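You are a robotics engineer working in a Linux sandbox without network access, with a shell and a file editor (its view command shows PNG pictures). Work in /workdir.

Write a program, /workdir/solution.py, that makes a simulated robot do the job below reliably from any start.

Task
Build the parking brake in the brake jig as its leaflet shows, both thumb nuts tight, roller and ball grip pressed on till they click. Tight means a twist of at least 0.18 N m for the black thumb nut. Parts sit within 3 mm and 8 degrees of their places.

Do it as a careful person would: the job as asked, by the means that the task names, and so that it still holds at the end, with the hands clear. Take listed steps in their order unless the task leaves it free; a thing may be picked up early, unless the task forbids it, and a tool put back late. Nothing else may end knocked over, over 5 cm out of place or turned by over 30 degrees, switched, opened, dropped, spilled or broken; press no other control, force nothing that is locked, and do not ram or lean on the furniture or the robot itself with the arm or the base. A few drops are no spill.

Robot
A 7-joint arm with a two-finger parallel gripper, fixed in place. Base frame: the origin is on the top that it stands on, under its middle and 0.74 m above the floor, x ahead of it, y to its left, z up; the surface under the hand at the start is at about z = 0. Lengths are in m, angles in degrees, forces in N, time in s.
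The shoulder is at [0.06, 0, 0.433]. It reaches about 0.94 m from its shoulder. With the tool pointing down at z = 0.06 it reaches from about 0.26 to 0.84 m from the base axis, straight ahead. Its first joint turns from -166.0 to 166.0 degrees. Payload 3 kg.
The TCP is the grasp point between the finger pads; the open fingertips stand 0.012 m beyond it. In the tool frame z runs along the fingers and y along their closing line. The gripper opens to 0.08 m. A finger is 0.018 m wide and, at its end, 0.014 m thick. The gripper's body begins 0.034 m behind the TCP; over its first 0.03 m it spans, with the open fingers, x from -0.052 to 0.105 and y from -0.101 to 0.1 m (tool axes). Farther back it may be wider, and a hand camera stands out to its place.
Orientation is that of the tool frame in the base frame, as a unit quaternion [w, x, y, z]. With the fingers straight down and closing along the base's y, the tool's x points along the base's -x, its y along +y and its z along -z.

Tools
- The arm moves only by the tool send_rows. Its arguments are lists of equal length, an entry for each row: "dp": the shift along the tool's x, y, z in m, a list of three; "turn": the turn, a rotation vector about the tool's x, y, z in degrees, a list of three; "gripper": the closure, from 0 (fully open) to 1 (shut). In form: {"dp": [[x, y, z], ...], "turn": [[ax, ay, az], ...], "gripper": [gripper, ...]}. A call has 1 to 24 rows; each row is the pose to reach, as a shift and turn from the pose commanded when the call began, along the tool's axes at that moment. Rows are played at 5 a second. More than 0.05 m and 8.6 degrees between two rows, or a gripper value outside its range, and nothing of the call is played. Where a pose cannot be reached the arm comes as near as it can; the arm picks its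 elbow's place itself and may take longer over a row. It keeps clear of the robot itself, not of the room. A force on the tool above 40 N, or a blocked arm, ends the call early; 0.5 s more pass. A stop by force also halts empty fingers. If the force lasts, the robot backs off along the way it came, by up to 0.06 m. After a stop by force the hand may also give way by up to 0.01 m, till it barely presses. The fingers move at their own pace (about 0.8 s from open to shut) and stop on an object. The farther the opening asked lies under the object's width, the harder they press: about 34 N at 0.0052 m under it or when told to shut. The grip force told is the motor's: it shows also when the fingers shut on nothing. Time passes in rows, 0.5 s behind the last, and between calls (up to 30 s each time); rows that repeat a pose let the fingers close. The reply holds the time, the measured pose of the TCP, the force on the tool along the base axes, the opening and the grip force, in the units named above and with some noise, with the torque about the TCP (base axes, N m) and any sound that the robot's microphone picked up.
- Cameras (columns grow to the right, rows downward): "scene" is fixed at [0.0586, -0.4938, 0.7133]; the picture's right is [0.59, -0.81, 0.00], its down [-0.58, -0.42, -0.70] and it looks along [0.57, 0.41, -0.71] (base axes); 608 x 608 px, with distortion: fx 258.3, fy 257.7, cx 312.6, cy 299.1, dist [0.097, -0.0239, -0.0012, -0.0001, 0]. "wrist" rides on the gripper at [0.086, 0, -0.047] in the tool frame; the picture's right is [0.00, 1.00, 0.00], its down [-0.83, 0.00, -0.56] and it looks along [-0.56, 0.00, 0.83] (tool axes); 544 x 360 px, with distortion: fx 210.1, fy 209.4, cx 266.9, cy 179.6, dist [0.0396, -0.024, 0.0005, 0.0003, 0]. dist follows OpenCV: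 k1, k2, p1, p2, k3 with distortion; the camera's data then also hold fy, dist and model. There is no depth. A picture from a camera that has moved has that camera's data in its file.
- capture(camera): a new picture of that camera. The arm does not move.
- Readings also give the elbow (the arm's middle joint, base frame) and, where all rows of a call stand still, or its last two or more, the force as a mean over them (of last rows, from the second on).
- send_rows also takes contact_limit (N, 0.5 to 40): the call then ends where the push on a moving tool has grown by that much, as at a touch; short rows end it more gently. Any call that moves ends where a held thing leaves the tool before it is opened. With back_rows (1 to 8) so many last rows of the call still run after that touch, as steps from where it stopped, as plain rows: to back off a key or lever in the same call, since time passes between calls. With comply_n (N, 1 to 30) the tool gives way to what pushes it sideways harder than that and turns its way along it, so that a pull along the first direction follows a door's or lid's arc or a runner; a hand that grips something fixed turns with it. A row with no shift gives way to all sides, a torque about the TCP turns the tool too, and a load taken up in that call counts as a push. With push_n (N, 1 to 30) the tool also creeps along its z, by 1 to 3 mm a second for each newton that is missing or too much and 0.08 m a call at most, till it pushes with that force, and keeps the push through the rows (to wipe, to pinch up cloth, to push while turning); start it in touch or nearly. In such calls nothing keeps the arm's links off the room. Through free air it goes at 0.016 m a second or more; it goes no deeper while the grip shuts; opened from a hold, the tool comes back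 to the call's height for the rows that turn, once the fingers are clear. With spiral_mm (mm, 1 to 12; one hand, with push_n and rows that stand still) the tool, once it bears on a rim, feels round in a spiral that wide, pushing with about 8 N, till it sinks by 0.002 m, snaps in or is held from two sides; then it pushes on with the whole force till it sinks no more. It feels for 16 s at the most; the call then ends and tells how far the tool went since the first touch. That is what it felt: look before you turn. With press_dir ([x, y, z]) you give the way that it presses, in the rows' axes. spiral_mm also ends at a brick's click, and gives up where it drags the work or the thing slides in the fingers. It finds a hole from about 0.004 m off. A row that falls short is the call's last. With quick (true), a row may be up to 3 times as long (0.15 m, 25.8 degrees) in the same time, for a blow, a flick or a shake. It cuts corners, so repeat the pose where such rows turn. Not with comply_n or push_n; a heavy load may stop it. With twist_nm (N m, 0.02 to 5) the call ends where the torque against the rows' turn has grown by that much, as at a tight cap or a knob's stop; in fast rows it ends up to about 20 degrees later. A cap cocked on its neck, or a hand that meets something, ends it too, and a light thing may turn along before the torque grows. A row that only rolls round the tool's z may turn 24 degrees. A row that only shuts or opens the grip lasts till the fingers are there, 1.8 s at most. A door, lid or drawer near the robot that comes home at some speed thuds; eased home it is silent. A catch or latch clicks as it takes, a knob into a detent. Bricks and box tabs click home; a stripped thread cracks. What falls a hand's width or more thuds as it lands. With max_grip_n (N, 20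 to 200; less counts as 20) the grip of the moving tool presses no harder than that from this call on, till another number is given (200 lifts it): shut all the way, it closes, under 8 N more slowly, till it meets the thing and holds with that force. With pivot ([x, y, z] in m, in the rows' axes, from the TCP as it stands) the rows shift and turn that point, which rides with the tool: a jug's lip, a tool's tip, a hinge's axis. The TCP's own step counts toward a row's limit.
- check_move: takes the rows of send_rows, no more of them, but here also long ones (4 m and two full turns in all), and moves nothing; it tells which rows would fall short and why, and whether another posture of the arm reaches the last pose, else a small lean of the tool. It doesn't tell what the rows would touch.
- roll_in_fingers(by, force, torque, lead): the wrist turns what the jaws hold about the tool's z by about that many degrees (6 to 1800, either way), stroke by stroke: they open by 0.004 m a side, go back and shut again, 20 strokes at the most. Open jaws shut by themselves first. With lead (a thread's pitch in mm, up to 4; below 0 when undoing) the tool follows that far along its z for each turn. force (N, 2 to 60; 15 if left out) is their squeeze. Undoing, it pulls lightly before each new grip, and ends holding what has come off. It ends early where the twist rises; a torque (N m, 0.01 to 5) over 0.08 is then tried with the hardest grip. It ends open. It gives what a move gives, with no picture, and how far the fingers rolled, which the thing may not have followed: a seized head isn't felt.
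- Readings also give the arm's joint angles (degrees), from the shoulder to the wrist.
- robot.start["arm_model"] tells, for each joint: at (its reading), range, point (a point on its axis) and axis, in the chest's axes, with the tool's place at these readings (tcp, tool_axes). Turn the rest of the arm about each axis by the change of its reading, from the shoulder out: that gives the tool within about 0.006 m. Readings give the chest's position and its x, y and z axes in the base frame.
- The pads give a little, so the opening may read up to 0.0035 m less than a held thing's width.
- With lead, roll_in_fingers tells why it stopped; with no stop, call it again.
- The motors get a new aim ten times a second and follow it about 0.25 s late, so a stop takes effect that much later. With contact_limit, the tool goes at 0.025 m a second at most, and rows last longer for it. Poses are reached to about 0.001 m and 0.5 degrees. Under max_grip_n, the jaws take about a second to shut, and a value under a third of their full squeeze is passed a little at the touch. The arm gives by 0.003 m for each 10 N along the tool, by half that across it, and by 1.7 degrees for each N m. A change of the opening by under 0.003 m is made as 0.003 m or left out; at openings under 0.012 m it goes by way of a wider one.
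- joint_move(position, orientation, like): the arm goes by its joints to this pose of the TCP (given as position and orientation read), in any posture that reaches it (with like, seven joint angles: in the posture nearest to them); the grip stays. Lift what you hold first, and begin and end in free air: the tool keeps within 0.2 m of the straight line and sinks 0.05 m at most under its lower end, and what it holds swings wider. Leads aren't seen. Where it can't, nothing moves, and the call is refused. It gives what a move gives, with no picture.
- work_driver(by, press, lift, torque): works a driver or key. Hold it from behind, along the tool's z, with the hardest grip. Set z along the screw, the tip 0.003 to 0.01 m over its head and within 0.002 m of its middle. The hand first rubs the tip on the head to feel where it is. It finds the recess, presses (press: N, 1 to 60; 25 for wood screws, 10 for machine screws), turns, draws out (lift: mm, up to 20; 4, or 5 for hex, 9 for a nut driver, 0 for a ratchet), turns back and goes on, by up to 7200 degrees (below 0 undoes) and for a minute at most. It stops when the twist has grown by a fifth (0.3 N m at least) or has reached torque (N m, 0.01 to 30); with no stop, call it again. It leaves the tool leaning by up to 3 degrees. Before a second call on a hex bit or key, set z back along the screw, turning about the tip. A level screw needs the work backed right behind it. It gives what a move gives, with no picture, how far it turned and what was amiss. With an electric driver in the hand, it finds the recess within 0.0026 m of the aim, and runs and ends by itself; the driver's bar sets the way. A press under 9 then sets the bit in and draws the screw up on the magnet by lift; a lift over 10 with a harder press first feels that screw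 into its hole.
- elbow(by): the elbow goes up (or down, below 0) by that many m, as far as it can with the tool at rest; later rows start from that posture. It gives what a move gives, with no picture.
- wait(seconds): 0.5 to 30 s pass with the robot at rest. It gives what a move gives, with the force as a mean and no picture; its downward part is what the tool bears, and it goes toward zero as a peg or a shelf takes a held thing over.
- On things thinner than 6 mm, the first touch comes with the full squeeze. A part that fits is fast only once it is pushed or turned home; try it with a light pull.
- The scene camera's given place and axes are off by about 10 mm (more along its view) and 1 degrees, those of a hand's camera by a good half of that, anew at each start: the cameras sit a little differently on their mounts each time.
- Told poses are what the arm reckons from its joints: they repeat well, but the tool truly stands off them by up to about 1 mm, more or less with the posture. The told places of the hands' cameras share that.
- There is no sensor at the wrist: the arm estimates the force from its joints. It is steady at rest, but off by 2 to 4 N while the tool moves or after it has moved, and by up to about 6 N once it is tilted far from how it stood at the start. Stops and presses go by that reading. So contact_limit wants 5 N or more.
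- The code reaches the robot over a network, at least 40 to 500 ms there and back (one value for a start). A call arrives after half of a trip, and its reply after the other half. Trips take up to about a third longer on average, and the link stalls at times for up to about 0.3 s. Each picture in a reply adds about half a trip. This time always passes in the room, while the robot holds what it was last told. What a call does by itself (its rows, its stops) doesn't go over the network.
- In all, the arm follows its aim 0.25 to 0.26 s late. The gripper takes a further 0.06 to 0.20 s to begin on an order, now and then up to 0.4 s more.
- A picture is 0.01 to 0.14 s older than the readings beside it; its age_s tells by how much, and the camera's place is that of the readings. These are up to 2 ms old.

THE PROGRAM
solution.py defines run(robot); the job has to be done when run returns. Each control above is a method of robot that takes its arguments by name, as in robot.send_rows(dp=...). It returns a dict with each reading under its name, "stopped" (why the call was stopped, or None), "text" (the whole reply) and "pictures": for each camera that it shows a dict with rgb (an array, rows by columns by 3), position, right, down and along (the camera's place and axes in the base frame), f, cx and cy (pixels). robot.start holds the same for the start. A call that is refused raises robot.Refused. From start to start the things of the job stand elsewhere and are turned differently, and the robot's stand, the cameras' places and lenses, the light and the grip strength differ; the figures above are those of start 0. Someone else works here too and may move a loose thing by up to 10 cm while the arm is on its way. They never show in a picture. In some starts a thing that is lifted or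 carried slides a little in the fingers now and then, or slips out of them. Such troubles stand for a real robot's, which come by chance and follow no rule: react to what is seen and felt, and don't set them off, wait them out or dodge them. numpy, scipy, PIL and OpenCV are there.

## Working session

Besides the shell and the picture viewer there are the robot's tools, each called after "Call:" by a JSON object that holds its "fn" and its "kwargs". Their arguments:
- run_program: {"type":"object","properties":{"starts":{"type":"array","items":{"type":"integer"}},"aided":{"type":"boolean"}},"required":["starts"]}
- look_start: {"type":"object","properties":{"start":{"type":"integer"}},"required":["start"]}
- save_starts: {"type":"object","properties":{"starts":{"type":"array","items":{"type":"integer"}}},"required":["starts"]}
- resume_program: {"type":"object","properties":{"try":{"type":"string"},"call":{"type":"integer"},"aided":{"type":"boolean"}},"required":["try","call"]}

Start 0 reads:
time: 0.0
position: [0.4179, 0.2662, 0.3511]
orientation: [0.0, 0.0, 1.0, 0.0]
force: [0.0, 0.0, 0.0]
moment: [0.0, 0.0, 0.0]
finger_gap: 0.08
gripper_force: 0.0
joint angles: [35.2, -11.0, 1.4, 143.9, 0.4, 47.2, 36.4]
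elbow: [0.0751, 0.0131, 0.7591]
chest position: [0.0, -0.0002, 0.433]
chest axes: [[1.0, 0.0, 0.0], [0.0, 1.0, 0.0], [0.0, 0.0, 1.0]]
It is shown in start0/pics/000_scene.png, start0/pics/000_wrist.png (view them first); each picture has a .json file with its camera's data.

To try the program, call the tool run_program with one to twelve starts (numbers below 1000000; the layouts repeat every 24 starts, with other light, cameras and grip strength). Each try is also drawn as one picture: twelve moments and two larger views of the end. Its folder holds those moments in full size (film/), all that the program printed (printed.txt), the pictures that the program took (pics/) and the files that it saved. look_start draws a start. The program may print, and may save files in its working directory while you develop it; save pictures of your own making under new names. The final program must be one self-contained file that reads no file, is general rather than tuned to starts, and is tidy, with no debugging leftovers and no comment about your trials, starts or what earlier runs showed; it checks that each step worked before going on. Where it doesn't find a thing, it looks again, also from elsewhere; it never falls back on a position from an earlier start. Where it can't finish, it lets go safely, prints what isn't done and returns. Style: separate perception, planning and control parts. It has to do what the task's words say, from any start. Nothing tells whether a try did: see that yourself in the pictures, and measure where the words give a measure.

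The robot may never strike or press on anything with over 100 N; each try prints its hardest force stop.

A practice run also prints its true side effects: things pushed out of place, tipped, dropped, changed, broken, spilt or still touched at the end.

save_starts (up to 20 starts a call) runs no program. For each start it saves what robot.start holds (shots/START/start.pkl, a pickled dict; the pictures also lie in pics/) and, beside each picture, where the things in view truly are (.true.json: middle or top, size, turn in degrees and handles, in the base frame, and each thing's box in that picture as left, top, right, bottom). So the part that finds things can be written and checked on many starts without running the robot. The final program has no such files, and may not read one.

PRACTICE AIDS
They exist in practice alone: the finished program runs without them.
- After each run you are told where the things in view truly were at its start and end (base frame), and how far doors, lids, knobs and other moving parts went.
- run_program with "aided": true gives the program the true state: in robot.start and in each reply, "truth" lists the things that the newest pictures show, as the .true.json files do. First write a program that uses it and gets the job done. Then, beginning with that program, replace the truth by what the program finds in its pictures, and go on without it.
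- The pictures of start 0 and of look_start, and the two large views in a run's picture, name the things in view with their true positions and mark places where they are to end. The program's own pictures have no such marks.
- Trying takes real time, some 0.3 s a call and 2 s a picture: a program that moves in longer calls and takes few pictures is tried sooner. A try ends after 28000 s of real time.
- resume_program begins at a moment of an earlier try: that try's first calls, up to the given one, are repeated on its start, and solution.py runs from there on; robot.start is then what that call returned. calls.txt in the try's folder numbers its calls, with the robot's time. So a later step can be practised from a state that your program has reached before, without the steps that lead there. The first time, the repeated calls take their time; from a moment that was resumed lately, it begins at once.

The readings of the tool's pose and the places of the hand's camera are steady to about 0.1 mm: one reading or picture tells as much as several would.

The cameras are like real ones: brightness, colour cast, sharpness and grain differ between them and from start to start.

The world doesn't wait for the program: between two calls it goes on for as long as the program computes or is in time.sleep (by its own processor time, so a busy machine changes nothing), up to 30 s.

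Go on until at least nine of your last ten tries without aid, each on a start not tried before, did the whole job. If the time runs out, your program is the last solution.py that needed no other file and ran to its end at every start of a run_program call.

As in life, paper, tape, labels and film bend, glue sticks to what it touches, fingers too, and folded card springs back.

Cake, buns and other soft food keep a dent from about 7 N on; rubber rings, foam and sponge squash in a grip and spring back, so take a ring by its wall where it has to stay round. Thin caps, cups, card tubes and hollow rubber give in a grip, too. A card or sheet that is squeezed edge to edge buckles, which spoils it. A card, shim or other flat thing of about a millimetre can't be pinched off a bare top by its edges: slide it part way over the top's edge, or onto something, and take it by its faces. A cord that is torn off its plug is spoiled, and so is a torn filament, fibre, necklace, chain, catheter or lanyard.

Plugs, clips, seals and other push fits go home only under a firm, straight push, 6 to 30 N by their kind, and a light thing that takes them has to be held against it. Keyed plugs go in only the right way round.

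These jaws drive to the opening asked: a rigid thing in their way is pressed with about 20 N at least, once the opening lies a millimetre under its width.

```bash
cd /workdir; ls -laR . | head -50; for f in start0/pics/*.json; do echo $f; cat $f; echo; done; nproc; free -g; python3 -c "import cv2, scipy, numpy; print(cv2.__version__, scipy.__version__, numpy.__version__)"; pip list 2>/dev/null
```

```text
.:
total 16
drwxr-xr-x  4 agent agent 4096 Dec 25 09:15 .
drwxr-xr-x 22 root  root  4096 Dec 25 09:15 ..
drwxr-xr-x  2 agent agent 4096 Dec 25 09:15 pics
drwxr-xr-x  3 agent agent 4096 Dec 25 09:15 start0

./pics:
total 8
drwxr-xr-x 2 agent agent 4096 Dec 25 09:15 .
drwxr-xr-x 4 agent agent 4096 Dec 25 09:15 ..

./start0:
total 12
drwxr-xr-x 3 agent agent 4096 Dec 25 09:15 .
drwxr-xr-x 4 agent agent 4096 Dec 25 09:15 ..
drwxr-xr-x 2 agent agent 4096 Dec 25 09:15 pics

./start0/pics:
total 840
drwxr-xr-x 2 agent agent   4096 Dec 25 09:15 .
drwxr-xr-x 3 agent agent   4096 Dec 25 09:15 ..
-rw-r--r-- 1 agent agent    278 Jan  1  1970 000_scene.json
-rw-r--r-- 1 agent agent 578611 Jan  1  1970 000_scene.png
-rw-r--r-- 1 agent agent    272 Jan  1  1970 000_wrist.json
-rw-r--r-- 1 agent agent 261562 Jan  1  1970 000_wrist.png
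start0/pics/000_scene.json
{"position": [0.0586, -0.4938, 0.7133], "right": [0.5866, -0.8099, 0.0], "down": [-0.5761, -0.4173, -0.7028], "along": [0.5692, 0.4122, -0.7114], "f": 258.3, "cx": 312.6, "cy": 299.1, "fy": 257.7, "dist": [0.097, -0.0239, -0.0012, -0.0001, 0], "model": "radial", "age_s": 0.067}
start0/pics/000_wrist.json
{"position": [0.3317, 0.2663, 0.3988], "right": [0.0007, 1.0, -0.0008], "down": [0.8271, -0.0002, 0.562], "along": [0.562, -0.0011, -0.8271], "f": 210.1, "cx": 266.9, "cy": 179.6, "fy": 209.4, "dist": [0.0396, -0.024, 0.0005, 0.0003, 0], "model": "radial", "age_s": 0.042}
2
               total        used        free      shared  buff/cache   available
Mem:               3           0           3           0           0           3
Swap:              0           0           0
4.12.0 1.16.1 2.3.5
```

View /workdir/start0/pics/000_scene.png

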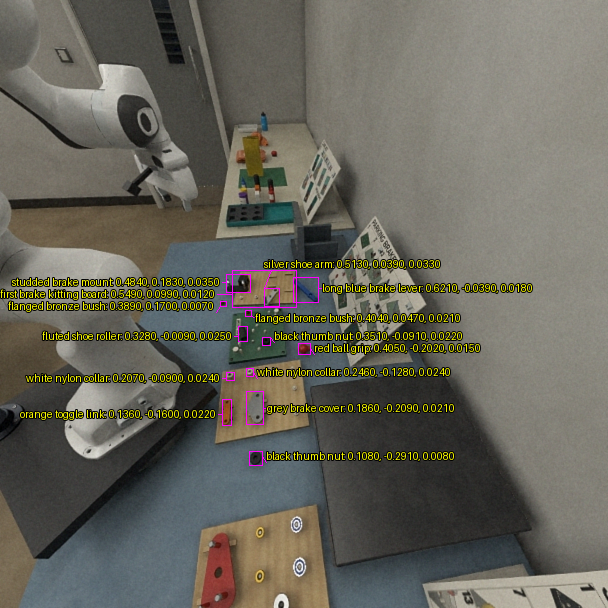

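View /workdir/start0/pics/000_wrist.png

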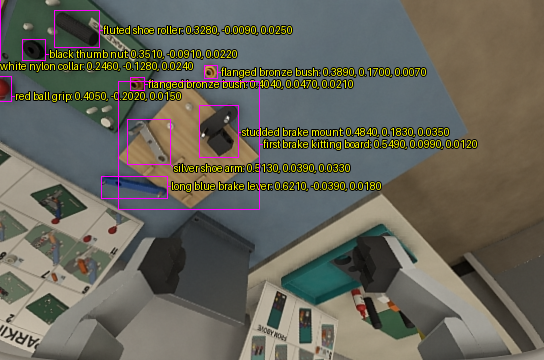

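Call:
{"fn": "save_starts", "kwargs": {"starts": [0,1,2,3,4,5,6,7,8,9,10,11]}}

```text
shots/0: start.pkl, pics/000_scene.true.json, pics/000_wrist.true.json
shots/1: start.pkl, pics/000_scene.true.json, pics/000_wrist.true.json
shots/2: start.pkl, pics/000_scene.true.json, pics/000_wrist.true.json
shots/3: start.pkl, pics/000_scene.true.json, pics/000_wrist.true.json
shots/4: start.pkl, pics/000_scene.true.json, pics/000_wrist.true.json
shots/5: start.pkl, pics/000_scene.true.json, pics/000_wrist.true.json
shots/6: start.pkl, pics/000_scene.true.json, pics/000_wrist.true.json
shots/7: start.pkl, pics/000_scene.true.json, pics/000_wrist.true.json
shots/8: start.pkl, pics/000_scene.true.json, pics/000_wrist.true.json
shots/9: start.pkl, pics/000_scene.true.json, pics/000_wrist.true.json
shots/10: start.pkl, pics/000_scene.true.json, pics/000_wrist.true.json
shots/11: start.pkl, pics/000_scene.true.json, pics/000_wrist.true.json
```

Call:
{"fn": "look_start", "kwargs": {"start": 1}}

```text
time: 0.0
position: [0.4718, -0.1136, 0.3089]
orientation: [0.0, 0.0, 1.0, 0.0]
force: [0.0, 0.0, 0.0]
moment: [0.0, 0.0, 0.0]
finger_gap: 0.08
gripper_force: 0.1
joint angles: [22.9, -11.9, -39.3, 149.4, -11.6, 40.5, -6.9]
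elbow: [0.078, -0.049, 0.7549]
chest position: [-0.0001, -0.0001, 0.4331]
chest axes: [[1.0, 0.0, 0.0], [0.0, 1.0, 0.0], [0.0, 0.0, 1.0]]
pictures: runs/002_start1/pics/000_scene.png, runs/002_start1/pics/000_wrist.png
```

```bash
cd /workdir; ls -R shots/0 runs; cat shots/0/pics/000_scene.true.json; echo; cat shots/0/pics/000_wrist.true.json; python3 -c "
import pickle
d=pickle.load(open('shots/0/start.pkl','rb'))
for k,v in d.items():
    if k=='pictures':
        for c,p in v.items(): print(c,{a:(b if a!='rgb' else b.shape) for a,b in p.items()})
    else: print(k,v)
"
```

```text
runs:
002_start1

runs/002_start1:
pics

runs/002_start1/pics:
000_scene.json
000_scene.png
000_wrist.json
000_wrist.png

shots/0:
pics
start.pkl

shots/0/pics:
000_scene.json
000_scene.png
000_scene.true.json
000_wrist.json
000_wrist.png
000_wrist.true.json
{"time_s": 0.0, "things": [{"name": "studded brake mount", "centre": [0.484, 0.183, 0.035], "size": [0.083, 0.064, 0.05], "yaw": -57.0, "tilt": 0, "foot_top_z": [0.01, 0.06], "box": [226, 274, 250, 292]}, {"name": "flanged bronze bush", "centre": [0.389, 0.17, 0.007], "size": [0.019, 0.019, 0.014], "yaw": 21.0, "tilt": 0, "foot_top_z": [0.0, 0.014], "box": [220, 301, 226, 306]}, {"name": "white nylon collar", "centre": [0.207, -0.09, 0.024], "size": [0.017, 0.017, 0.011], "yaw": -134.0, "tilt": 0, "foot_top_z": [0.018, 0.029], "box": [226, 372, 234, 380]}, {"name": "flanged bronze bush", "centre": [0.404, 0.047, 0.021], "size": [0.019, 0.019, 0.014], "yaw": -63.0, "tilt": 0, "foot_top_z": [0.014, 0.028], "box": [245, 310, 251, 316]}, {"name": "white nylon collar", "centre": [0.246, -0.128, 0.024], "size": [0.017, 0.017, 0.011], "yaw": -134.0, "tilt": 0, "foot_top_z": [0.018, 0.029], "box": [246, 368, 253, 376]}, {"name": "long blue brake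 lever", "centre": [0.621, -0.039, 0.018], "size": [0.141, 0.024, 0.024], "yaw": 77.0, "tilt": 7, "foot_top_z": [-0.001, 0.036], "box": [293, 277, 318, 302]}, {"name": "silver shoe arm", "centre": [0.513, 0.039, 0.033], "size": [0.093, 0.024, 0.046], "yaw": -166.0, "tilt": 0, "foot_top_z": [0.01, 0.056], "box": [264, 288, 279, 306]}, {"name": "orange toggle link", "centre": [0.136, -0.16, 0.022], "size": [0.062, 0.016, 0.007], "yaw": -134.0, "tilt": 0, "foot_top_z": [0.018, 0.025], "box": [222, 399, 231, 425]}, {"name": "grey brake cover", "centre": [0.186, -0.209, 0.021], "size": [0.082, 0.042, 0.006], "yaw": -134.0, "tilt": 0, "foot_top_z": [0.018, 0.024], "box": [246, 391, 263, 424]}, {"name": "black thumb nut", "centre": [0.351, -0.091, 0.022], "size": [0.025, 0.025, 0.016], "yaw": 147.0, "tilt": 0, "foot_top_z": [0.014, 0.03], "box": [262, 337, 270, 345]}, {"name": "black thumb nut", "centre": [0.108, -0.291, 0.008], "size": [0.025, 0.025, 0.016], "yaw": 74.0, "tilt": 0, "foot_top_z": [0.0, 0.016], "box": [249, 451, 262, 465]}, {"name": "red ball grip", "centre": [0.405, -0.202, 0.015], "size": [0.032, 0.03, 0.037], "yaw": -130.0, "tilt": 82, "foot_top_z": [-0.003, 0.032], "box": [298, 343, 310, 354]}, {"name": "fluted shoe roller", "centre": [0.328, -0.009, 0.025], "size": [0.022, 0.022, 0.046], "yaw": -125.0, "tilt": 89, "foot_top_z": [0.014, 0.036], "box": [238, 326, 247, 341]}, {"name": "first brake kitting board", "centre": [0.549, 0.099, 0.012], "size": [0.19, 0.23, 0.023], "yaw": -140.0, "tilt": 0, "foot_top_z": [0.0, 0.023], "box": [232, 270, 296, 307]}]}
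{"time_s": 0.0, "things": [{"name": "studded brake mount", "centre": [0.484, 0.183, 0.035], "size": [0.083, 0.064, 0.05], "yaw": -57.0, "tilt": 0, "foot_top_z": [0.01, 0.06], "box": [199, 105, 238, 157]}, {"name": "flanged bronze bush", "centre": [0.389, 0.17, 0.007], "size": [0.019, 0.019, 0.014], "yaw": 21.0, "tilt": 0, "foot_top_z": [0.0, 0.014], "box": [204, 65, 217, 78]}, {"name": "white nylon collar", "centre": [0.207, -0.09, 0.024], "size": [0.017, 0.017, 0.011], "yaw": -134.0, "tilt": 0, "foot_top_z": [0.018, 0.029]}, {"name": "flanged bronze bush", "centre": [0.404, 0.047, 0.021], "size": [0.019, 0.019, 0.014], "yaw": -63.0, "tilt": 0, "foot_top_z": [0.014, 0.028], "box": [130, 77, 144, 90]}, {"name": "white nylon collar", "centre": [0.246, -0.128, 0.024], "size": [0.017, 0.017, 0.011], "yaw": -134.0, "tilt": 0, "foot_top_z": [0.018, 0.029], "box": [-8, -16, 2, -5]}, {"name": "long blue brake lever", "centre": [0.621, -0.039, 0.018], "size": [0.141, 0.024, 0.024], "yaw": 77.0, "tilt": 7, "foot_top_z": [-0.001, 0.036], "box": [101, 176, 167, 198]}, {"name": "silver shoe arm", "centre": [0.513, 0.039, 0.033], "size": [0.093, 0.024, 0.046], "yaw": -166.0, "tilt": 0, "foot_top_z": [0.01, 0.056], "box": [127, 119, 170, 164]}, {"name": "orange toggle link", "centre": [0.136, -0.16, 0.022], "size": [0.062, 0.016, 0.007], "yaw": -134.0, "tilt": 0, "foot_top_z": [0.018, 0.025]}, {"name": "grey brake cover", "centre": [0.186, -0.209, 0.021], "size": [0.082, 0.042, 0.006], "yaw": -134.0, "tilt": 0, "foot_top_z": [0.018, 0.024]}, {"name": "black thumb nut", "centre": [0.351, -0.091, 0.022], "size": [0.025, 0.025, 0.016], "yaw": 147.0, "tilt": 0, "foot_top_z": [0.014, 0.03], "box": [22, 39, 45, 60]}, {"name": "black thumb nut", "centre": [0.108, -0.291, 0.008], "size": [0.025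, 0.025, 0.016], "yaw": 74.0, "tilt": 0, "foot_top_z": [0.0, 0.016]}, {"name": "red ball grip", "centre": [0.405, -0.202, 0.015], "size": [0.032, 0.03, 0.037], "yaw": -130.0, "tilt": 82, "foot_top_z": [-0.003, 0.032], "box": [-15, 76, 11, 101]}, {"name": "fluted shoe roller", "centre": [0.328, -0.009, 0.025], "size": [0.022, 0.022, 0.046], "yaw": -125.0, "tilt": 89, "foot_top_z": [0.014, 0.036], "box": [54, 10, 99, 47]}, {"name": "first brake kitting board", "centre": [0.549, 0.099, 0.012], "size": [0.19, 0.23, 0.023], "yaw": -140.0, "tilt": 0, "foot_top_z": [0.0, 0.023], "box": [118, 81, 259, 209]}]}stopped None
text time: 0.0
position: [0.4179, 0.2662, 0.3511]
orientation: [0.0, 0.0, 1.0, 0.0]
force: [0.0, 0.0, 0.0]
moment: [0.0, 0.0, 0.0]
finger_gap: 0.08
gripper_force: 0.0
joint angles: [35.2, -11.0, 1.4, 143.9, 0.4, 47.2, 36.4]
elbow: [0.0751, 0.0131, 0.7591]
chest position: [0.0, -0.0002, 0.433]
chest axes: [[1.0, 0.0, 0.0], [0.0, 1.0, 0.0], [0.0, 0.0, 1.0]]
time 0.0
position [0.4179, 0.2662, 0.3511]
orientation [0.0, 0.0, 1.0, 0.0]
force [0.0, 0.0, 0.0]
moment [0.0, 0.0, 0.0]
finger_gap 0.08
gripper_force 0.0
joint angles [35.2, -11.0, 1.4, 143.9, 0.4, 47.2, 36.4]
elbow [0.0751, 0.0131, 0.7591]
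chest position [0.0, -0.0002, 0.433]
chest axes [[1.0, 0.0, 0.0], [0.0, 1.0, 0.0], [0.0, 0.0, 1.0]]
scene {'position': array([ 0.0586, -0.4938,  0.7133]), 'right': array([ 0.5866, -0.8099,  0.    ]), 'down': array([-0.5761, -0.4173, -0.7028]), 'along': array([ 0.5692,  0.4122, -0.7114]), 'f': 258.3, 'cx': 312.6, 'cy': 299.1, 'fy': 257.7, 'dist': array([ 0.097 , -0.0239, -0.0012, -0.0001,  0.    ]), 'model': 'radial', 'age_s': 0.067, 'rgb': (608, 608, 3)}
wrist {'position': array([0.3317, 0.2663, 0.3988]), 'right': array([ 7.e-04,  1.e+00, -8.e-04]), 'down': array([ 8.271e-01, -2.000e-04,  5.620e-01]), 'along': array([ 0.562 , -0.0011, -0.8271]), 'f': 210.1, 'cx': 266.9, 'cy': 179.6, 'fy': 209.4, 'dist': array([ 0.0396, -0.024 ,  0.0005,  0.0003,  0.    ]), 'model': 'radial', 'age_s': 0.042, 'rgb': (360, 544, 3)}
arm_model {'at': [35.21, -11.04, 1.42, 143.89, 0.36, 47.19, 36.38], 'range': [[-164.0, 164.0], [-99.0, 99.0], [-164.0, 164.0], [6.0, 174.0], [-164.0, 164.0], [-33.0, 179.0], [-209.0, 119.0]], 'point': [[0.06, 0.0, 0.0], [0.06, 0.0, 0.0], [0.0105, -0.0349, 0.3102], [0.0755, 0.0134, 0.326], [0.3471, 0.214, 0.1253], [0.3471, 0.214, 0.1253], [0.4179, 0.2661, 0.0183]], 'axis': [[0.0, 0.0, 1.0], [-0.5766, 0.817, 0.0], [-0.1565, -0.1105, 0.9815], [-0.5963, 0.8027, -0.0047], [0.5904, 0.4346, -0.6801], [-0.5929, 0.8053, -0.0001], [-0.0005, -0.0005, -1.0]], 'slides': [False, False, False, False, False, False, False], 'tcp': [0.4179, 0.2661, -0.0817], 'tool_axes': [[-1.0, 0.0003, 0.0005], [0.0003, 1.0, -0.0005], [-0.0005, -0.0005, -1.0]]}
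```

View /workdir/runs/002_start1/pics/000_scene.png

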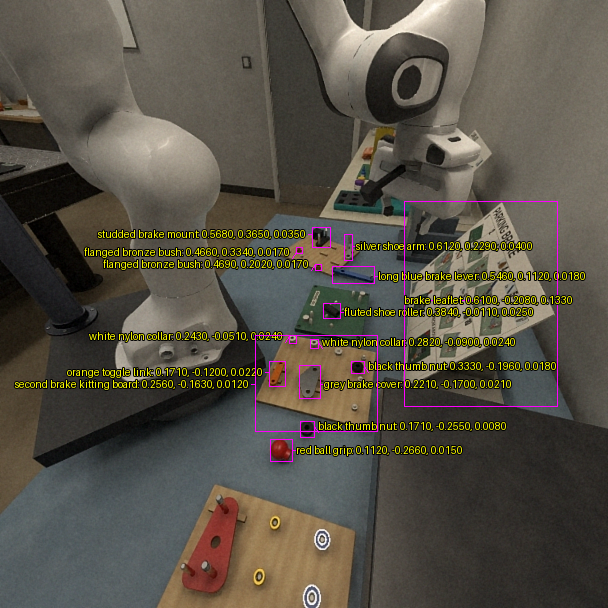

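View /workdir/runs/002_start1/pics/000_wrist.png

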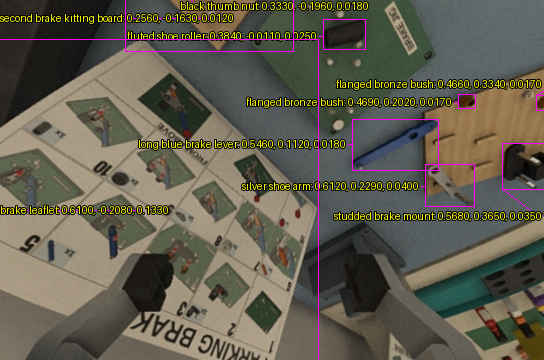

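```bash
cd /workdir; mkdir -p dev/v; python3 - <<'E'
from PIL import Image
import json,pickle
ims=[Image.open(f'shots/{i}/pics/000_scene.png') for i in range(12)]
for k in range(2):
    W=Image.new('RGB',(608*3,608*2))
    for j in range(6): W.paste(ims[k*6+j],((j%3)*608,(j//3)*608))
    W.save(f'dev/v/sc{k}.png')
for i in range(12):
    t=json.load(open(f'shots/{i}/pics/000_scene.true.json'))['things']
    d=pickle.load(open(f'shots/{i}/start.pkl','rb'))
    print('---',i,d['position'],d['pictures']['scene']['position'],d['pictures']['scene']['f'],d['pictures']['wrist']['f'],d['pictures']['wrist']['rgb'].shape)
    for x in t: print('  ',x['name'][:22].ljust(22),x['centre'],x['yaw'],x['tilt'],x['foot_top_z'], x['size'] if 'board' in x['name'] or 'jig' in x['name'] or 'leaf' in x['name'] else '')
E
```

```text
--- 0 [0.4179, 0.2662, 0.3511] [ 0.0586 -0.4938  0.7133] 258.3 210.1 (360, 544, 3)
   studded brake mount    [0.484, 0.183, 0.035] -57.0 0 [0.01, 0.06] 
   flanged bronze bush    [0.389, 0.17, 0.007] 21.0 0 [0.0, 0.014] 
   white nylon collar     [0.207, -0.09, 0.024] -134.0 0 [0.018, 0.029] 
   flanged bronze bush    [0.404, 0.047, 0.021] -63.0 0 [0.014, 0.028] 
   white nylon collar     [0.246, -0.128, 0.024] -134.0 0 [0.018, 0.029] 
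   long blue brake lever  [0.621, -0.039, 0.018] 77.0 7 [-0.001, 0.036] 
   silver shoe arm        [0.513, 0.039, 0.033] -166.0 0 [0.01, 0.056] 
   orange toggle link     [0.136, -0.16, 0.022] -134.0 0 [0.018, 0.025] 
   grey brake cover       [0.186, -0.209, 0.021] -134.0 0 [0.018, 0.024] 
   black thumb nut        [0.351, -0.091, 0.022] 147.0 0 [0.014, 0.03] 
   black thumb nut        [0.108, -0.291, 0.008] 74.0 0 [0.0, 0.016] 
   red ball grip          [0.405, -0.202, 0.015] -130.0 82 [-0.003, 0.032] 
   fluted shoe roller     [0.328, -0.009, 0.025] -125.0 89 [0.014, 0.036] 
   first brake kitting bo [0.549, 0.099, 0.012] -140.0 0 [0.0, 0.023] [0.19, 0.23, 0.023]
--- 1 [0.4718, -0.1136, 0.3089] [ 0.056  -0.4901  0.5485] 284.3 210.1 (360, 544, 3)
   studded brake mount    [0.568, 0.365, 0.035] 30.0 0 [0.01, 0.06] 
   flanged bronze bush    [0.469, 0.202, 0.017] -137.0 0 [0.01, 0.024] 
   white nylon collar     [0.243, -0.051, 0.024] -135.0 0 [0.018, 0.029] 
   flanged bronze bush    [0.466, 0.334, 0.017] 12.0 0 [0.01, 0.024] 
   white nylon collar     [0.282, -0.09, 0.024] -135.0 0 [0.018, 0.029] 
   long blue brake lever  [0.546, 0.112, 0.018] -51.0 5 [0.0, 0.035] 
   silver shoe arm        [0.612, 0.229, 0.04] 50.0 9 [0.009, 0.07] 
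   orange toggle link     [0.171, -0.12, 0.022] -135.0 0 [0.018, 0.025] 
   grey brake cover       [0.221, -0.17, 0.021] -135.0 0 [0.018, 0.024] 
   black thumb nut        [0.171, -0.255, 0.008] 150.0 0 [0.0, 0.016] 
   black thumb nut        [0.333, -0.196, 0.018] -122.0 0 [0.01, 0.026] 
   red ball grip          [0.112, -0.266, 0.015] 12.0 82 [-0.008, 0.037] 
   fluted shoe roller     [0.384, -0.011, 0.025] -76.0 89 [0.014, 0.036] 
   brake leaflet          [0.61, -0.208, 0.133] -137.0 0 [0.0, 0.265] [0.42, 0.193, 0.265]
   second brake kitting b [0.256, -0.163, 0.012] -135.0 0 [0.0, 0.023] [0.19, 0.23, 0.023]
--- 2 [0.389, 0.3115, 0.2977] [ 0.2242 -0.4907  0.7115] 249.2 210.1 (360, 544, 3)
   studded brake mount    [0.264, 0.155, 0.03] 172.0 8 [-0.001, 0.062] 
   flanged bronze bush    [0.524, -0.152, 0.021] 175.0 0 [0.014, 0.028] 
   white nylon collar     [0.495, -0.273, 0.024] -77.0 0 [0.018, 0.029] 
   flanged bronze bush    [0.582, -0.097, 0.021] 38.0 0 [0.014, 0.028] 
   white nylon collar     [0.548, -0.261, 0.024] -77.0 0 [0.018, 0.029] 
   long blue brake lever  [0.406, -0.103, 0.026] 90.0 0 [0.014, 0.038] 
   silver shoe arm        [0.37, 0.214, 0.04] 147.0 17 [0.004, 0.076] 
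   orange toggle link     [0.516, -0.371, 0.022] -77.0 0 [0.018, 0.025] 
   grey brake cover       [0.584, -0.355, 0.021] -77.0 0 [0.018, 0.024] 
   black thumb nut        [0.488, -0.039, 0.022] 26.0 0 [0.014, 0.03] 
   black thumb nut        [0.79, -0.114, 0.008] -69.0 0 [0.0, 0.016] 
   red ball grip          [0.668, -0.259, 0.025] -30.0 90 [0.01, 0.041] 
   fluted shoe roller     [0.596, -0.283, 0.021] 116.0 89 [0.01, 0.032] 
   first brake kitting bo [0.365, 0.085, 0.012] -38.0 0 [0.0, 0.023] [0.19, 0.23, 0.023]
   brake leaflet          [0.696, 0.14, 0.133] -44.0 0 [0.0, 0.265] [0.42, 0.193, 0.265]
--- 3 [0.5341, 0.0713, 0.3325] [0.402  0.4904 0.5485] 233.7 210.1 (360, 544, 3)
   studded brake mount    [0.219, 0.279, 0.035] -85.0 0 [0.01, 0.06] 
   flanged bronze bush    [0.494, 0.191, 0.021] -90.0 0 [0.014, 0.028] 
   white nylon collar     [0.645, 0.155, 0.024] 5.0 0 [0.018, 0.029] 
   flanged bronze bush    [0.418, 0.243, 0.021] 18.0 0 [0.014, 0.028] 
   white nylon collar     [0.641, 0.21, 0.024] 5.0 0 [0.018, 0.029] 
   long blue brake lever  [0.333, 0.324, 0.022] 100.0 8 [0.0, 0.044] 
   silver shoe arm        [0.352, 0.051, 0.01] -178.0 90 [-0.003, 0.024] 
   orange toggle link     [0.745, 0.162, 0.022] 5.0 0 [0.018, 0.025] 
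   grey brake cover       [0.739, 0.232, 0.021] 5.0 0 [0.018, 0.024] 
   black thumb nut        [0.404, 0.423, 0.008] -15.0 0 [0.0, 0.016] 
   black thumb nut        [0.789, 0.292, 0.018] 92.0 0 [0.01, 0.026] 
   red ball grip          [0.5, 0.247, 0.029] 148.0 82 [0.011, 0.046] 
   fluted shoe roller     [0.661, 0.265, 0.021] 16.0 90 [0.006, 0.036] 
   second brake kitting b [0.708, 0.249, 0.012] 5.0 0 [0.0, 0.023] [0.19, 0.23, 0.023]
   first brake kitting bo [0.257, 0.198, 0.012] 7.0 0 [0.0, 0.023] [0.19, 0.23, 0.023]
--- 4 [0.4806, -0.0678, 0.2753] [0.4003 0.6364 0.5517] 235.2 210.1 (360, 544, 3)
   studded brake mount    [0.666, 0.244, 0.032] 83.0 9 [-0.001, 0.065] 
   flanged bronze bush    [0.629, 0.141, 0.017] -123.0 0 [0.01, 0.024] 
   white nylon collar     [0.235, -0.058, 0.024] -135.0 0 [0.018, 0.029] 
   flanged bronze bush    [0.444, 0.246, 0.007] -9.0 0 [0.0, 0.014] 
   white nylon collar     [0.274, -0.097, 0.024] -135.0 0 [0.018, 0.029] 
   long blue brake lever  [0.448, -0.103, 0.012] -132.0 0 [0.0, 0.024] 
   silver shoe arm        [0.537, -0.039, 0.031] -65.0 11 [-0.001, 0.062] 
   orange toggle link     [0.163, -0.127, 0.022] -135.0 0 [0.018, 0.025] 
   grey brake cover       [0.212, -0.177, 0.021] -135.0 0 [0.018, 0.024] 
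   black thumb nut        [0.12, -0.212, 0.008] 168.0 0 [0.0, 0.016] 
   black thumb nut        [0.394, -0.055, 0.022] 78.0 0 [0.014, 0.03] 
   red ball grip          [0.288, -0.257, 0.025] -150.0 82 [0.007, 0.042] 
   fluted shoe roller     [0.388, -0.278, 0.011] 105.0 89 [0.0, 0.022] 
   brake leaflet          [0.624, -0.261, 0.133] -133.0 0 [0.0, 0.265] [0.42, 0.193, 0.265]
   first brake kitting bo [0.624, 0.108, 0.012] -143.0 0 [0.0, 0.023] [0.19, 0.23, 0.023]
   second brake kitting b [0.247, -0.17, 0.012] -135.0 0 [0.0, 0.023] [0.19, 0.23, 0.023]
--- 5 [0.422, 0.0852, 0.3427] [0.2216 0.6408 0.708 ] 250.7 210.1 (360, 544, 3)
   studded brake mount    [0.269, 0.283, 0.033] 146.0 16 [0.0, 0.065] 
   flanged bronze bush    [0.202, -0.127, 0.021] 3.0 0 [0.014, 0.028] 
   flanged bronze bush    [0.3, 0.084, 0.017] 69.0 0 [0.01, 0.024] 
   long blue brake lever  [0.415, 0.012, 0.012] -162.0 0 [0.0, 0.024] 
   silver shoe arm        [0.259, -0.095, 0.037] 65.0 0 [0.014, 0.06] 
   orange toggle link     [0.111, -0.372, 0.022] -108.0 0 [0.018, 0.025] 
   grey brake cover       [0.178, -0.393, 0.021] -108.0 0 [0.018, 0.024] 
   black thumb nut        [0.393, -0.466, 0.008] -35.0 0 [0.0, 0.016] 
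   black thumb nut        [0.441, -0.331, 0.008] -80.0 0 [0.0, 0.016] 
   red ball grip          [0.237, -0.357, 0.025] 137.0 82 [0.007, 0.042] 
   fluted shoe roller     [0.421, -0.093, 0.011] -115.0 89 [0.0, 0.022] 
   first brake kitting bo [0.324, 0.146, 0.012] -112.0 0 [0.0, 0.023] [0.19, 0.23, 0.023]
   brake leaflet          [0.64, -0.126, 0.133] -84.0 0 [0.0, 0.265] [0.42, 0.193, 0.265]
--- 6 [0.3532, 0.4207, 0.2529] [ 0.3986 -0.6385  0.5517] 226.6 210.1 (360, 544, 3)
   studded brake mount    [0.242, 0.087, 0.025] -35.0 0 [0.0, 0.05] 
   flanged bronze bush    [0.307, 0.378, 0.007] 66.0 0 [0.0, 0.014] 
   white nylon collar     [0.546, 0.205, 0.024] 0.0 0 [0.018, 0.029] 
   flanged bronze bush    [0.445, 0.241, 0.021] -39.0 0 [0.014, 0.028] 
   white nylon collar     [0.546, 0.26, 0.024] 0.0 0 [0.018, 0.029] 
   long blue brake lever  [0.112, 0.36, 0.026] 76.0 17 [0.006, 0.046] 
   silver shoe arm        [0.276, 0.453, 0.023] -16.0 0 [0.0, 0.046] 
   orange toggle link     [0.646, 0.203, 0.022] 0.0 0 [0.018, 0.025] 
   grey brake cover       [0.646, 0.273, 0.021] 0.0 0 [0.018, 0.024] 
   black thumb nut        [0.772, 0.344, 0.008] 29.0 0 [0.0, 0.016] 
   black thumb nut        [0.399, 0.409, 0.008] 38.0 0 [0.0, 0.016] 
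   red ball grip          [0.456, 0.457, 0.015] -69.0 82 [-0.003, 0.032] 
   fluted shoe roller     [0.351, 0.306, 0.025] -129.0 89 [0.014, 0.036] 
   brake leaflet          [0.344, 0.634, 0.133] -7.0 0 [0.0, 0.265] [0.42, 0.193, 0.265]
   first brake kitting bo [0.195, 0.295, 0.012] 0.0 0 [0.0, 0.023] [0.19, 0.23, 0.023]
   second brake kitting b [0.616, 0.293, 0.012] 0.0 0 [0.0, 0.023] [0.19, 0.23, 0.023]
--- 7 [0.1183, 0.4496, 0.3062] [0.3961 0.6434 0.7084] 248.2 210.1 (360, 544, 3)
   studded brake mount    [0.097, 0.372, 0.025] -25.0 0 [0.0, 0.05] 
   flanged bronze bush    [0.417, 0.569, 0.007] 111.0 0 [0.0, 0.014] 
   white nylon collar     [0.197, 0.147, 0.024] -88.0 0 [0.018, 0.029] 
   flanged bronze bush    [0.453, 0.484, 0.007] -109.0 0 [0.0, 0.014] 
   white nylon collar     [0.252, 0.149, 0.024] -88.0 0 [0.018, 0.029] 
   long blue brake lever  [0.336, 0.544, 0.03] 70.0 0 [0.018, 0.042] 
   silver shoe arm        [0.268, 0.374, 0.037] -59.0 0 [0.014, 0.06] 
   orange toggle link     [0.199, 0.047, 0.022] -88.0 0 [0.018, 0.025] 
   grey brake cover       [0.269, 0.05, 0.021] -88.0 0 [0.018, 0.024] 
   black thumb nut        [0.328, -0.029, 0.013] -175.0 90 [-0.005, 0.03] 
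   black thumb nut        [0.482, 0.377, 0.008] -177.0 0 [0.0, 0.016] 
   red ball grip          [0.309, -0.093, 0.015] 21.0 82 [-0.003, 0.032] 
   fluted shoe roller     [0.327, 0.239, 0.025] 105.0 89 [0.014, 0.036] 
   first brake kitting bo [0.29, 0.515, 0.012] -88.0 0 [0.0, 0.023] [0.19, 0.23, 0.023]
--- 8 [0.4845, 0.1385, 0.2844] [0.2238 0.4907 0.5495] 286.4 210.1 (360, 544, 3)
   studded brake mount    [0.482, 0.299, 0.025] -145.0 0 [0.0, 0.05] 
   flanged bronze bush    [0.35, 0.215, 0.007] -137.0 0 [0.0, 0.014] 
   white nylon collar     [0.67, -0.054, 0.024] 12.0 0 [0.018, 0.029] 
   flanged bronze bush    [0.318, 0.01, 0.007] -59.0 0 [0.0, 0.014] 
   white nylon collar     [0.658, 0.0, 0.024] 12.0 0 [0.018, 0.029] 
   long blue brake lever  [0.249, 0.326, 0.012] -164.0 0 [0.0, 0.024] 
   silver shoe arm        [0.358, 0.084, 0.036] 50.0 5 [0.01, 0.062] 
   orange toggle link     [0.768, -0.036, 0.022] 12.0 0 [0.018, 0.025] 
   grey brake cover       [0.753, 0.033, 0.021] 12.0 0 [0.018, 0.024] 
   black thumb nut        [0.48, 0.134, 0.022] 7.0 0 [0.014, 0.03] 
   black thumb nut        [0.579, 0.263, 0.008] 15.0 0 [0.0, 0.016] 
   red ball grip          [0.836, 0.103, 0.017] 163.0 123 [-0.006, 0.039] 
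   fluted shoe roller     [0.411, 0.153, 0.025] 172.0 89 [0.014, 0.036] 
   first brake kitting bo [0.245, 0.145, 0.012] 0.0 0 [0.0, 0.023] [0.19, 0.23, 0.023]
   second brake kitting b [0.72, 0.046, 0.012] 12.0 0 [0.0, 0.023] [0.19, 0.23, 0.023]
   brake leaflet          [0.446, 0.496, 0.133] -5.0 0 [0.0, 0.265] [0.42, 0.193, 0.265]
--- 9 [0.4692, 0.3049, 0.3231] [0.2236 0.6413 0.5507] 235.2 210.1 (360, 544, 3)
   studded brake mount    [0.092, 0.51, 0.025] 18.0 0 [0.0, 0.05] 
   flanged bronze bush    [0.366, 0.477, 0.017] -107.0 0 [0.01, 0.024] 
   white nylon collar     [0.172, 0.064, 0.024] -82.0 0 [0.018, 0.029] 
   flanged bronze bush    [0.25, 0.259, 0.021] 74.0 0 [0.014, 0.028] 
   white nylon collar     [0.226, 0.072, 0.024] -82.0 0 [0.018, 0.029] 
   long blue brake lever  [0.46, 0.504, 0.017] -57.0 7 [-0.001, 0.035] 
   silver shoe arm        [0.299, 0.358, 0.037] 108.0 0 [0.014, 0.06] 
   orange toggle link     [0.184, -0.036, 0.022] -82.0 0 [0.018, 0.025] 
   grey brake cover       [0.254, -0.026, 0.021] -82.0 0 [0.018, 0.024] 
   black thumb nut        [0.451, 0.265, 0.008] 51.0 0 [0.0, 0.016] 
   black thumb nut        [0.321, 0.233, 0.022] -178.0 0 [0.014, 0.03] 
   red ball grip          [0.313, 0.099, 0.025] -76.0 82 [0.007, 0.042] 
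   fluted shoe roller     [0.123, 0.312, 0.011] 15.0 89 [0.0, 0.022] 
   brake leaflet          [0.648, 0.334, 0.133] -85.0 0 [0.0, 0.265] [0.42, 0.193, 0.265]
   first brake kitting bo [0.304, 0.534, 0.012] -93.0 0 [0.0, 0.023] [0.19, 0.23, 0.023]
--- 10 [0.3013, 0.3132, 0.2578] [ 0.0581 -0.6416  0.7085] 273.9 210.1 (360, 544, 3)
   studded brake mount    [0.44, 0.321, 0.031] -36.0 10 [-0.002, 0.064] 
   flanged bronze bush    [0.398, -0.023, 0.021] 102.0 0 [0.014, 0.028] 
   white nylon collar     [0.185, -0.08, 0.024] -129.0 0 [0.018, 0.029] 
   flanged bronze bush    [0.445, -0.174, 0.007] -48.0 0 [0.0, 0.014] 
   white nylon collar     [0.227, -0.115, 0.024] -129.0 0 [0.018, 0.029] 
   long blue brake lever  [0.523, 0.12, 0.022] -42.0 0 [0.01, 0.034] 
   silver shoe arm        [0.381, 0.112, 0.027] -49.0 38 [-0.001, 0.055] 
   orange toggle link     [0.12, -0.157, 0.022] -129.0 0 [0.018, 0.025] 
   grey brake cover       [0.175, -0.201, 0.021] -129.0 0 [0.018, 0.024] 
   black thumb nut        [0.287, 0.075, 0.008] -59.0 0 [0.0, 0.016] 
   black thumb nut        [0.348, -0.007, 0.022] -113.0 0 [0.014, 0.03] 
   red ball grip          [0.189, -0.343, 0.015] -61.0 82 [-0.009, 0.039] 
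   fluted shoe roller     [0.501, -0.165, 0.011] -67.0 89 [0.0, 0.022] 
   first brake kitting bo [0.461, 0.163, 0.012] -143.0 0 [0.0, 0.023] [0.19, 0.23, 0.023]
--- 11 [0.331, 0.2595, 0.3539] [0.0569 0.4917 0.5508] 250.7 210.1 (360, 544, 3)
   studded brake mount    [0.446, 0.342, 0.025] 155.0 0 [0.0, 0.05] 
   flanged bronze bush    [0.487, 0.168, 0.021] 144.0 0 [0.014, 0.028] 
   white nylon collar     [0.575, 0.107, 0.024] 0.0 0 [0.018, 0.029] 
   flanged bronze bush    [0.377, 0.165, 0.021] -80.0 0 [0.014, 0.028] 
   white nylon collar     [0.575, 0.162, 0.024] 0.0 0 [0.018, 0.029] 
   long blue brake lever  [0.211, 0.38, 0.012] 120.0 0 [0.0, 0.024] 
   silver shoe arm        [0.344, 0.08, 0.033] 106.0 14 [-0.001, 0.067] 
   orange toggle link     [0.675, 0.105, 0.022] 0.0 0 [0.018, 0.025] 
   grey brake cover       [0.675, 0.175, 0.021] 0.0 0 [0.018, 0.024] 
   black thumb nut        [0.763, 0.174, 0.008] 2.0 0 [0.0, 0.016] 
   black thumb nut        [0.671, 0.291, 0.018] 119.0 0 [0.01, 0.026] 
   red ball grip          [0.62, 0.366, 0.017] -167.0 123 [-0.006, 0.039] 
   fluted shoe roller     [0.451, 0.233, 0.025] 12.0 89 [0.014, 0.036] 
   first brake kitting bo [0.195, 0.195, 0.012] 0.0 0 [0.0, 0.023] [0.19, 0.23, 0.023]
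   brake leaflet          [0.42, 0.574, 0.133] 0.0 0 [0.0, 0.265] [0.42, 0.193, 0.265]
```

View /workdir/dev/v/sc0.png

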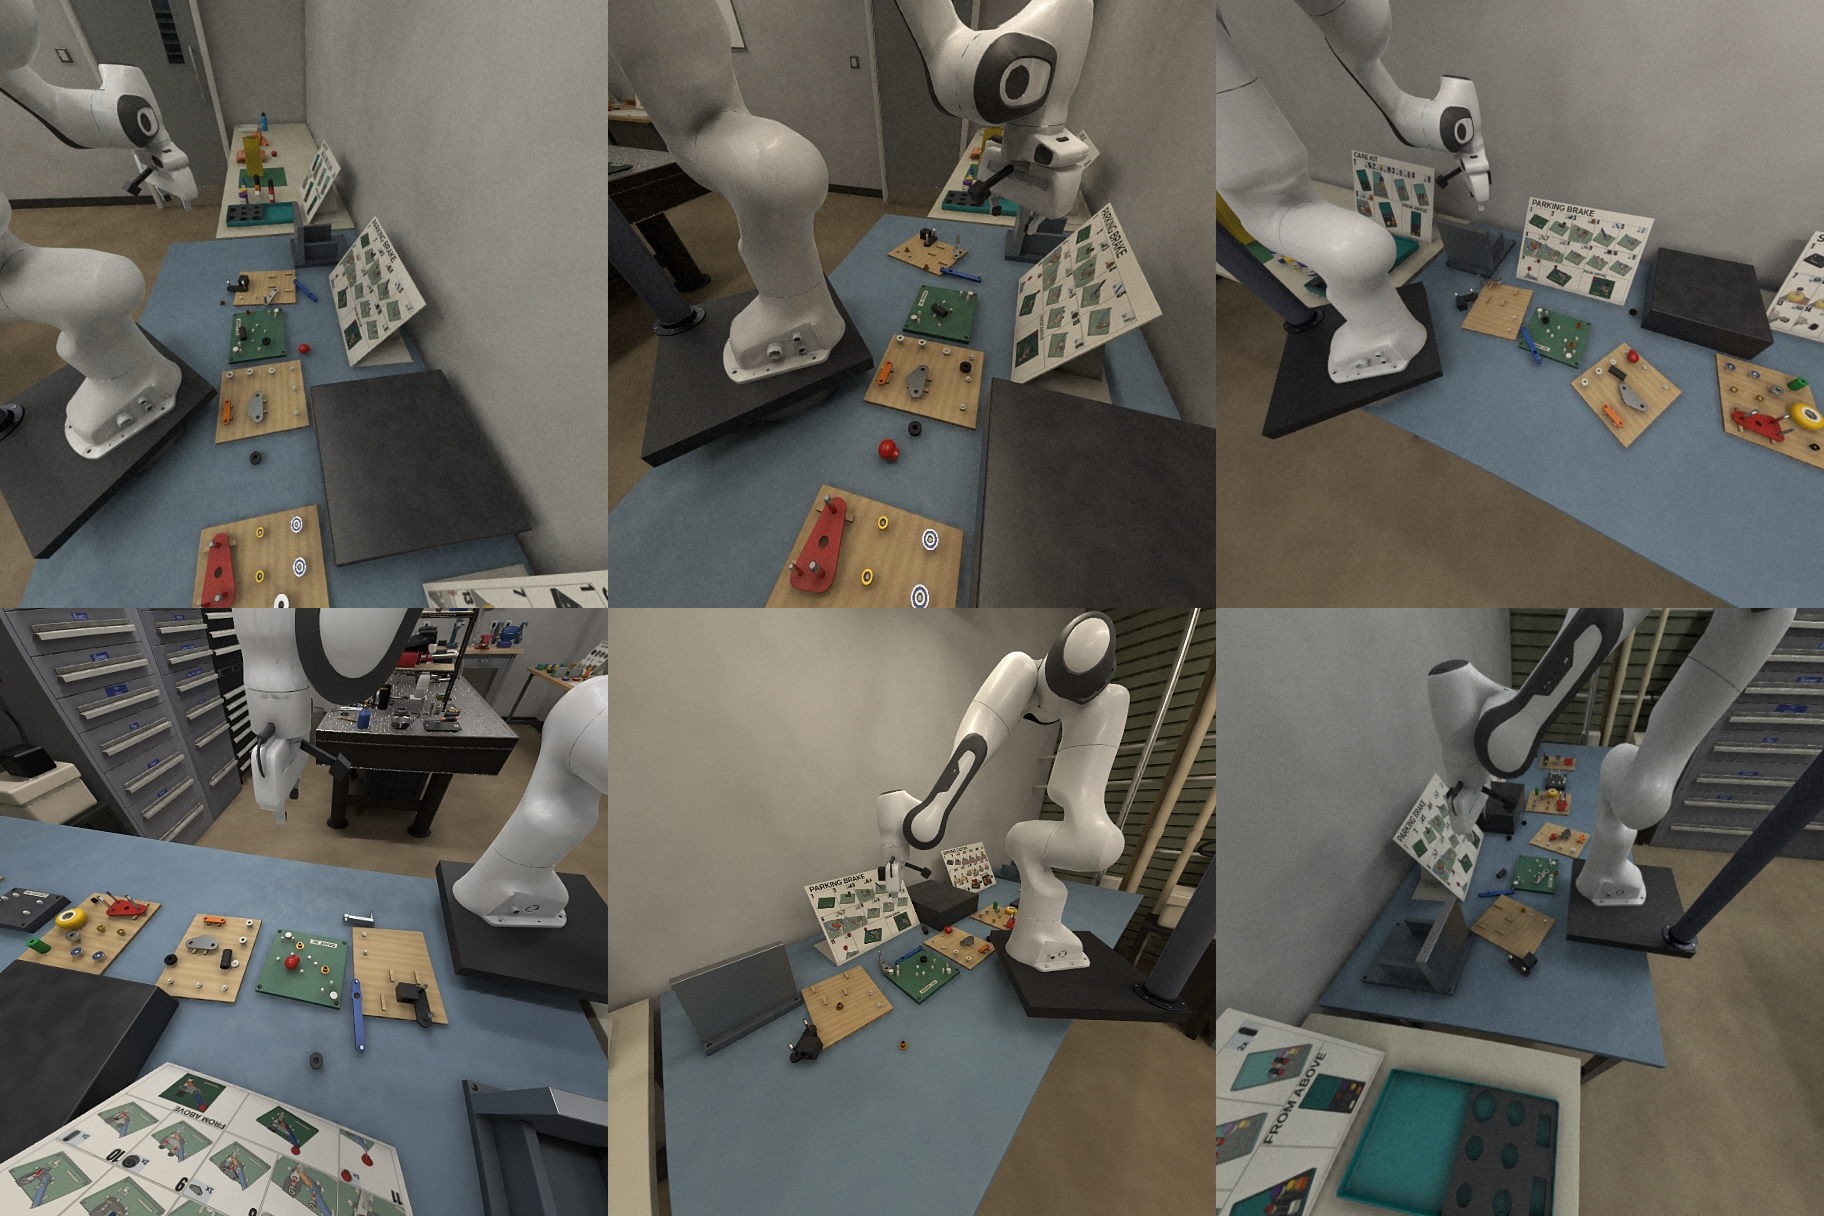

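Call:
{"fn": "save_starts", "kwargs": {"starts": [12,13,14,15,16,17,18,19,20,21,22,23]}}

```text
shots/12: start.pkl, pics/000_scene.true.json, pics/000_wrist.true.json
shots/13: start.pkl, pics/000_scene.true.json, pics/000_wrist.true.json
shots/14: start.pkl, pics/000_scene.true.json, pics/000_wrist.true.json
shots/15: start.pkl, pics/000_scene.true.json, pics/000_wrist.true.json
shots/16: start.pkl, pics/000_scene.true.json, pics/000_wrist.true.json
shots/17: start.pkl, pics/000_scene.true.json, pics/000_wrist.true.json
shots/18: start.pkl, pics/000_scene.true.json, pics/000_wrist.true.json
shots/19: start.pkl, pics/000_scene.true.json, pics/000_wrist.true.json
shots/20: start.pkl, pics/000_scene.true.json, pics/000_wrist.true.json
shots/21: start.pkl, pics/000_scene.true.json, pics/000_wrist.true.json
shots/22: start.pkl, pics/000_scene.true.json, pics/000_wrist.true.json
shots/23: start.pkl, pics/000_scene.true.json, pics/000_wrist.true.json
```

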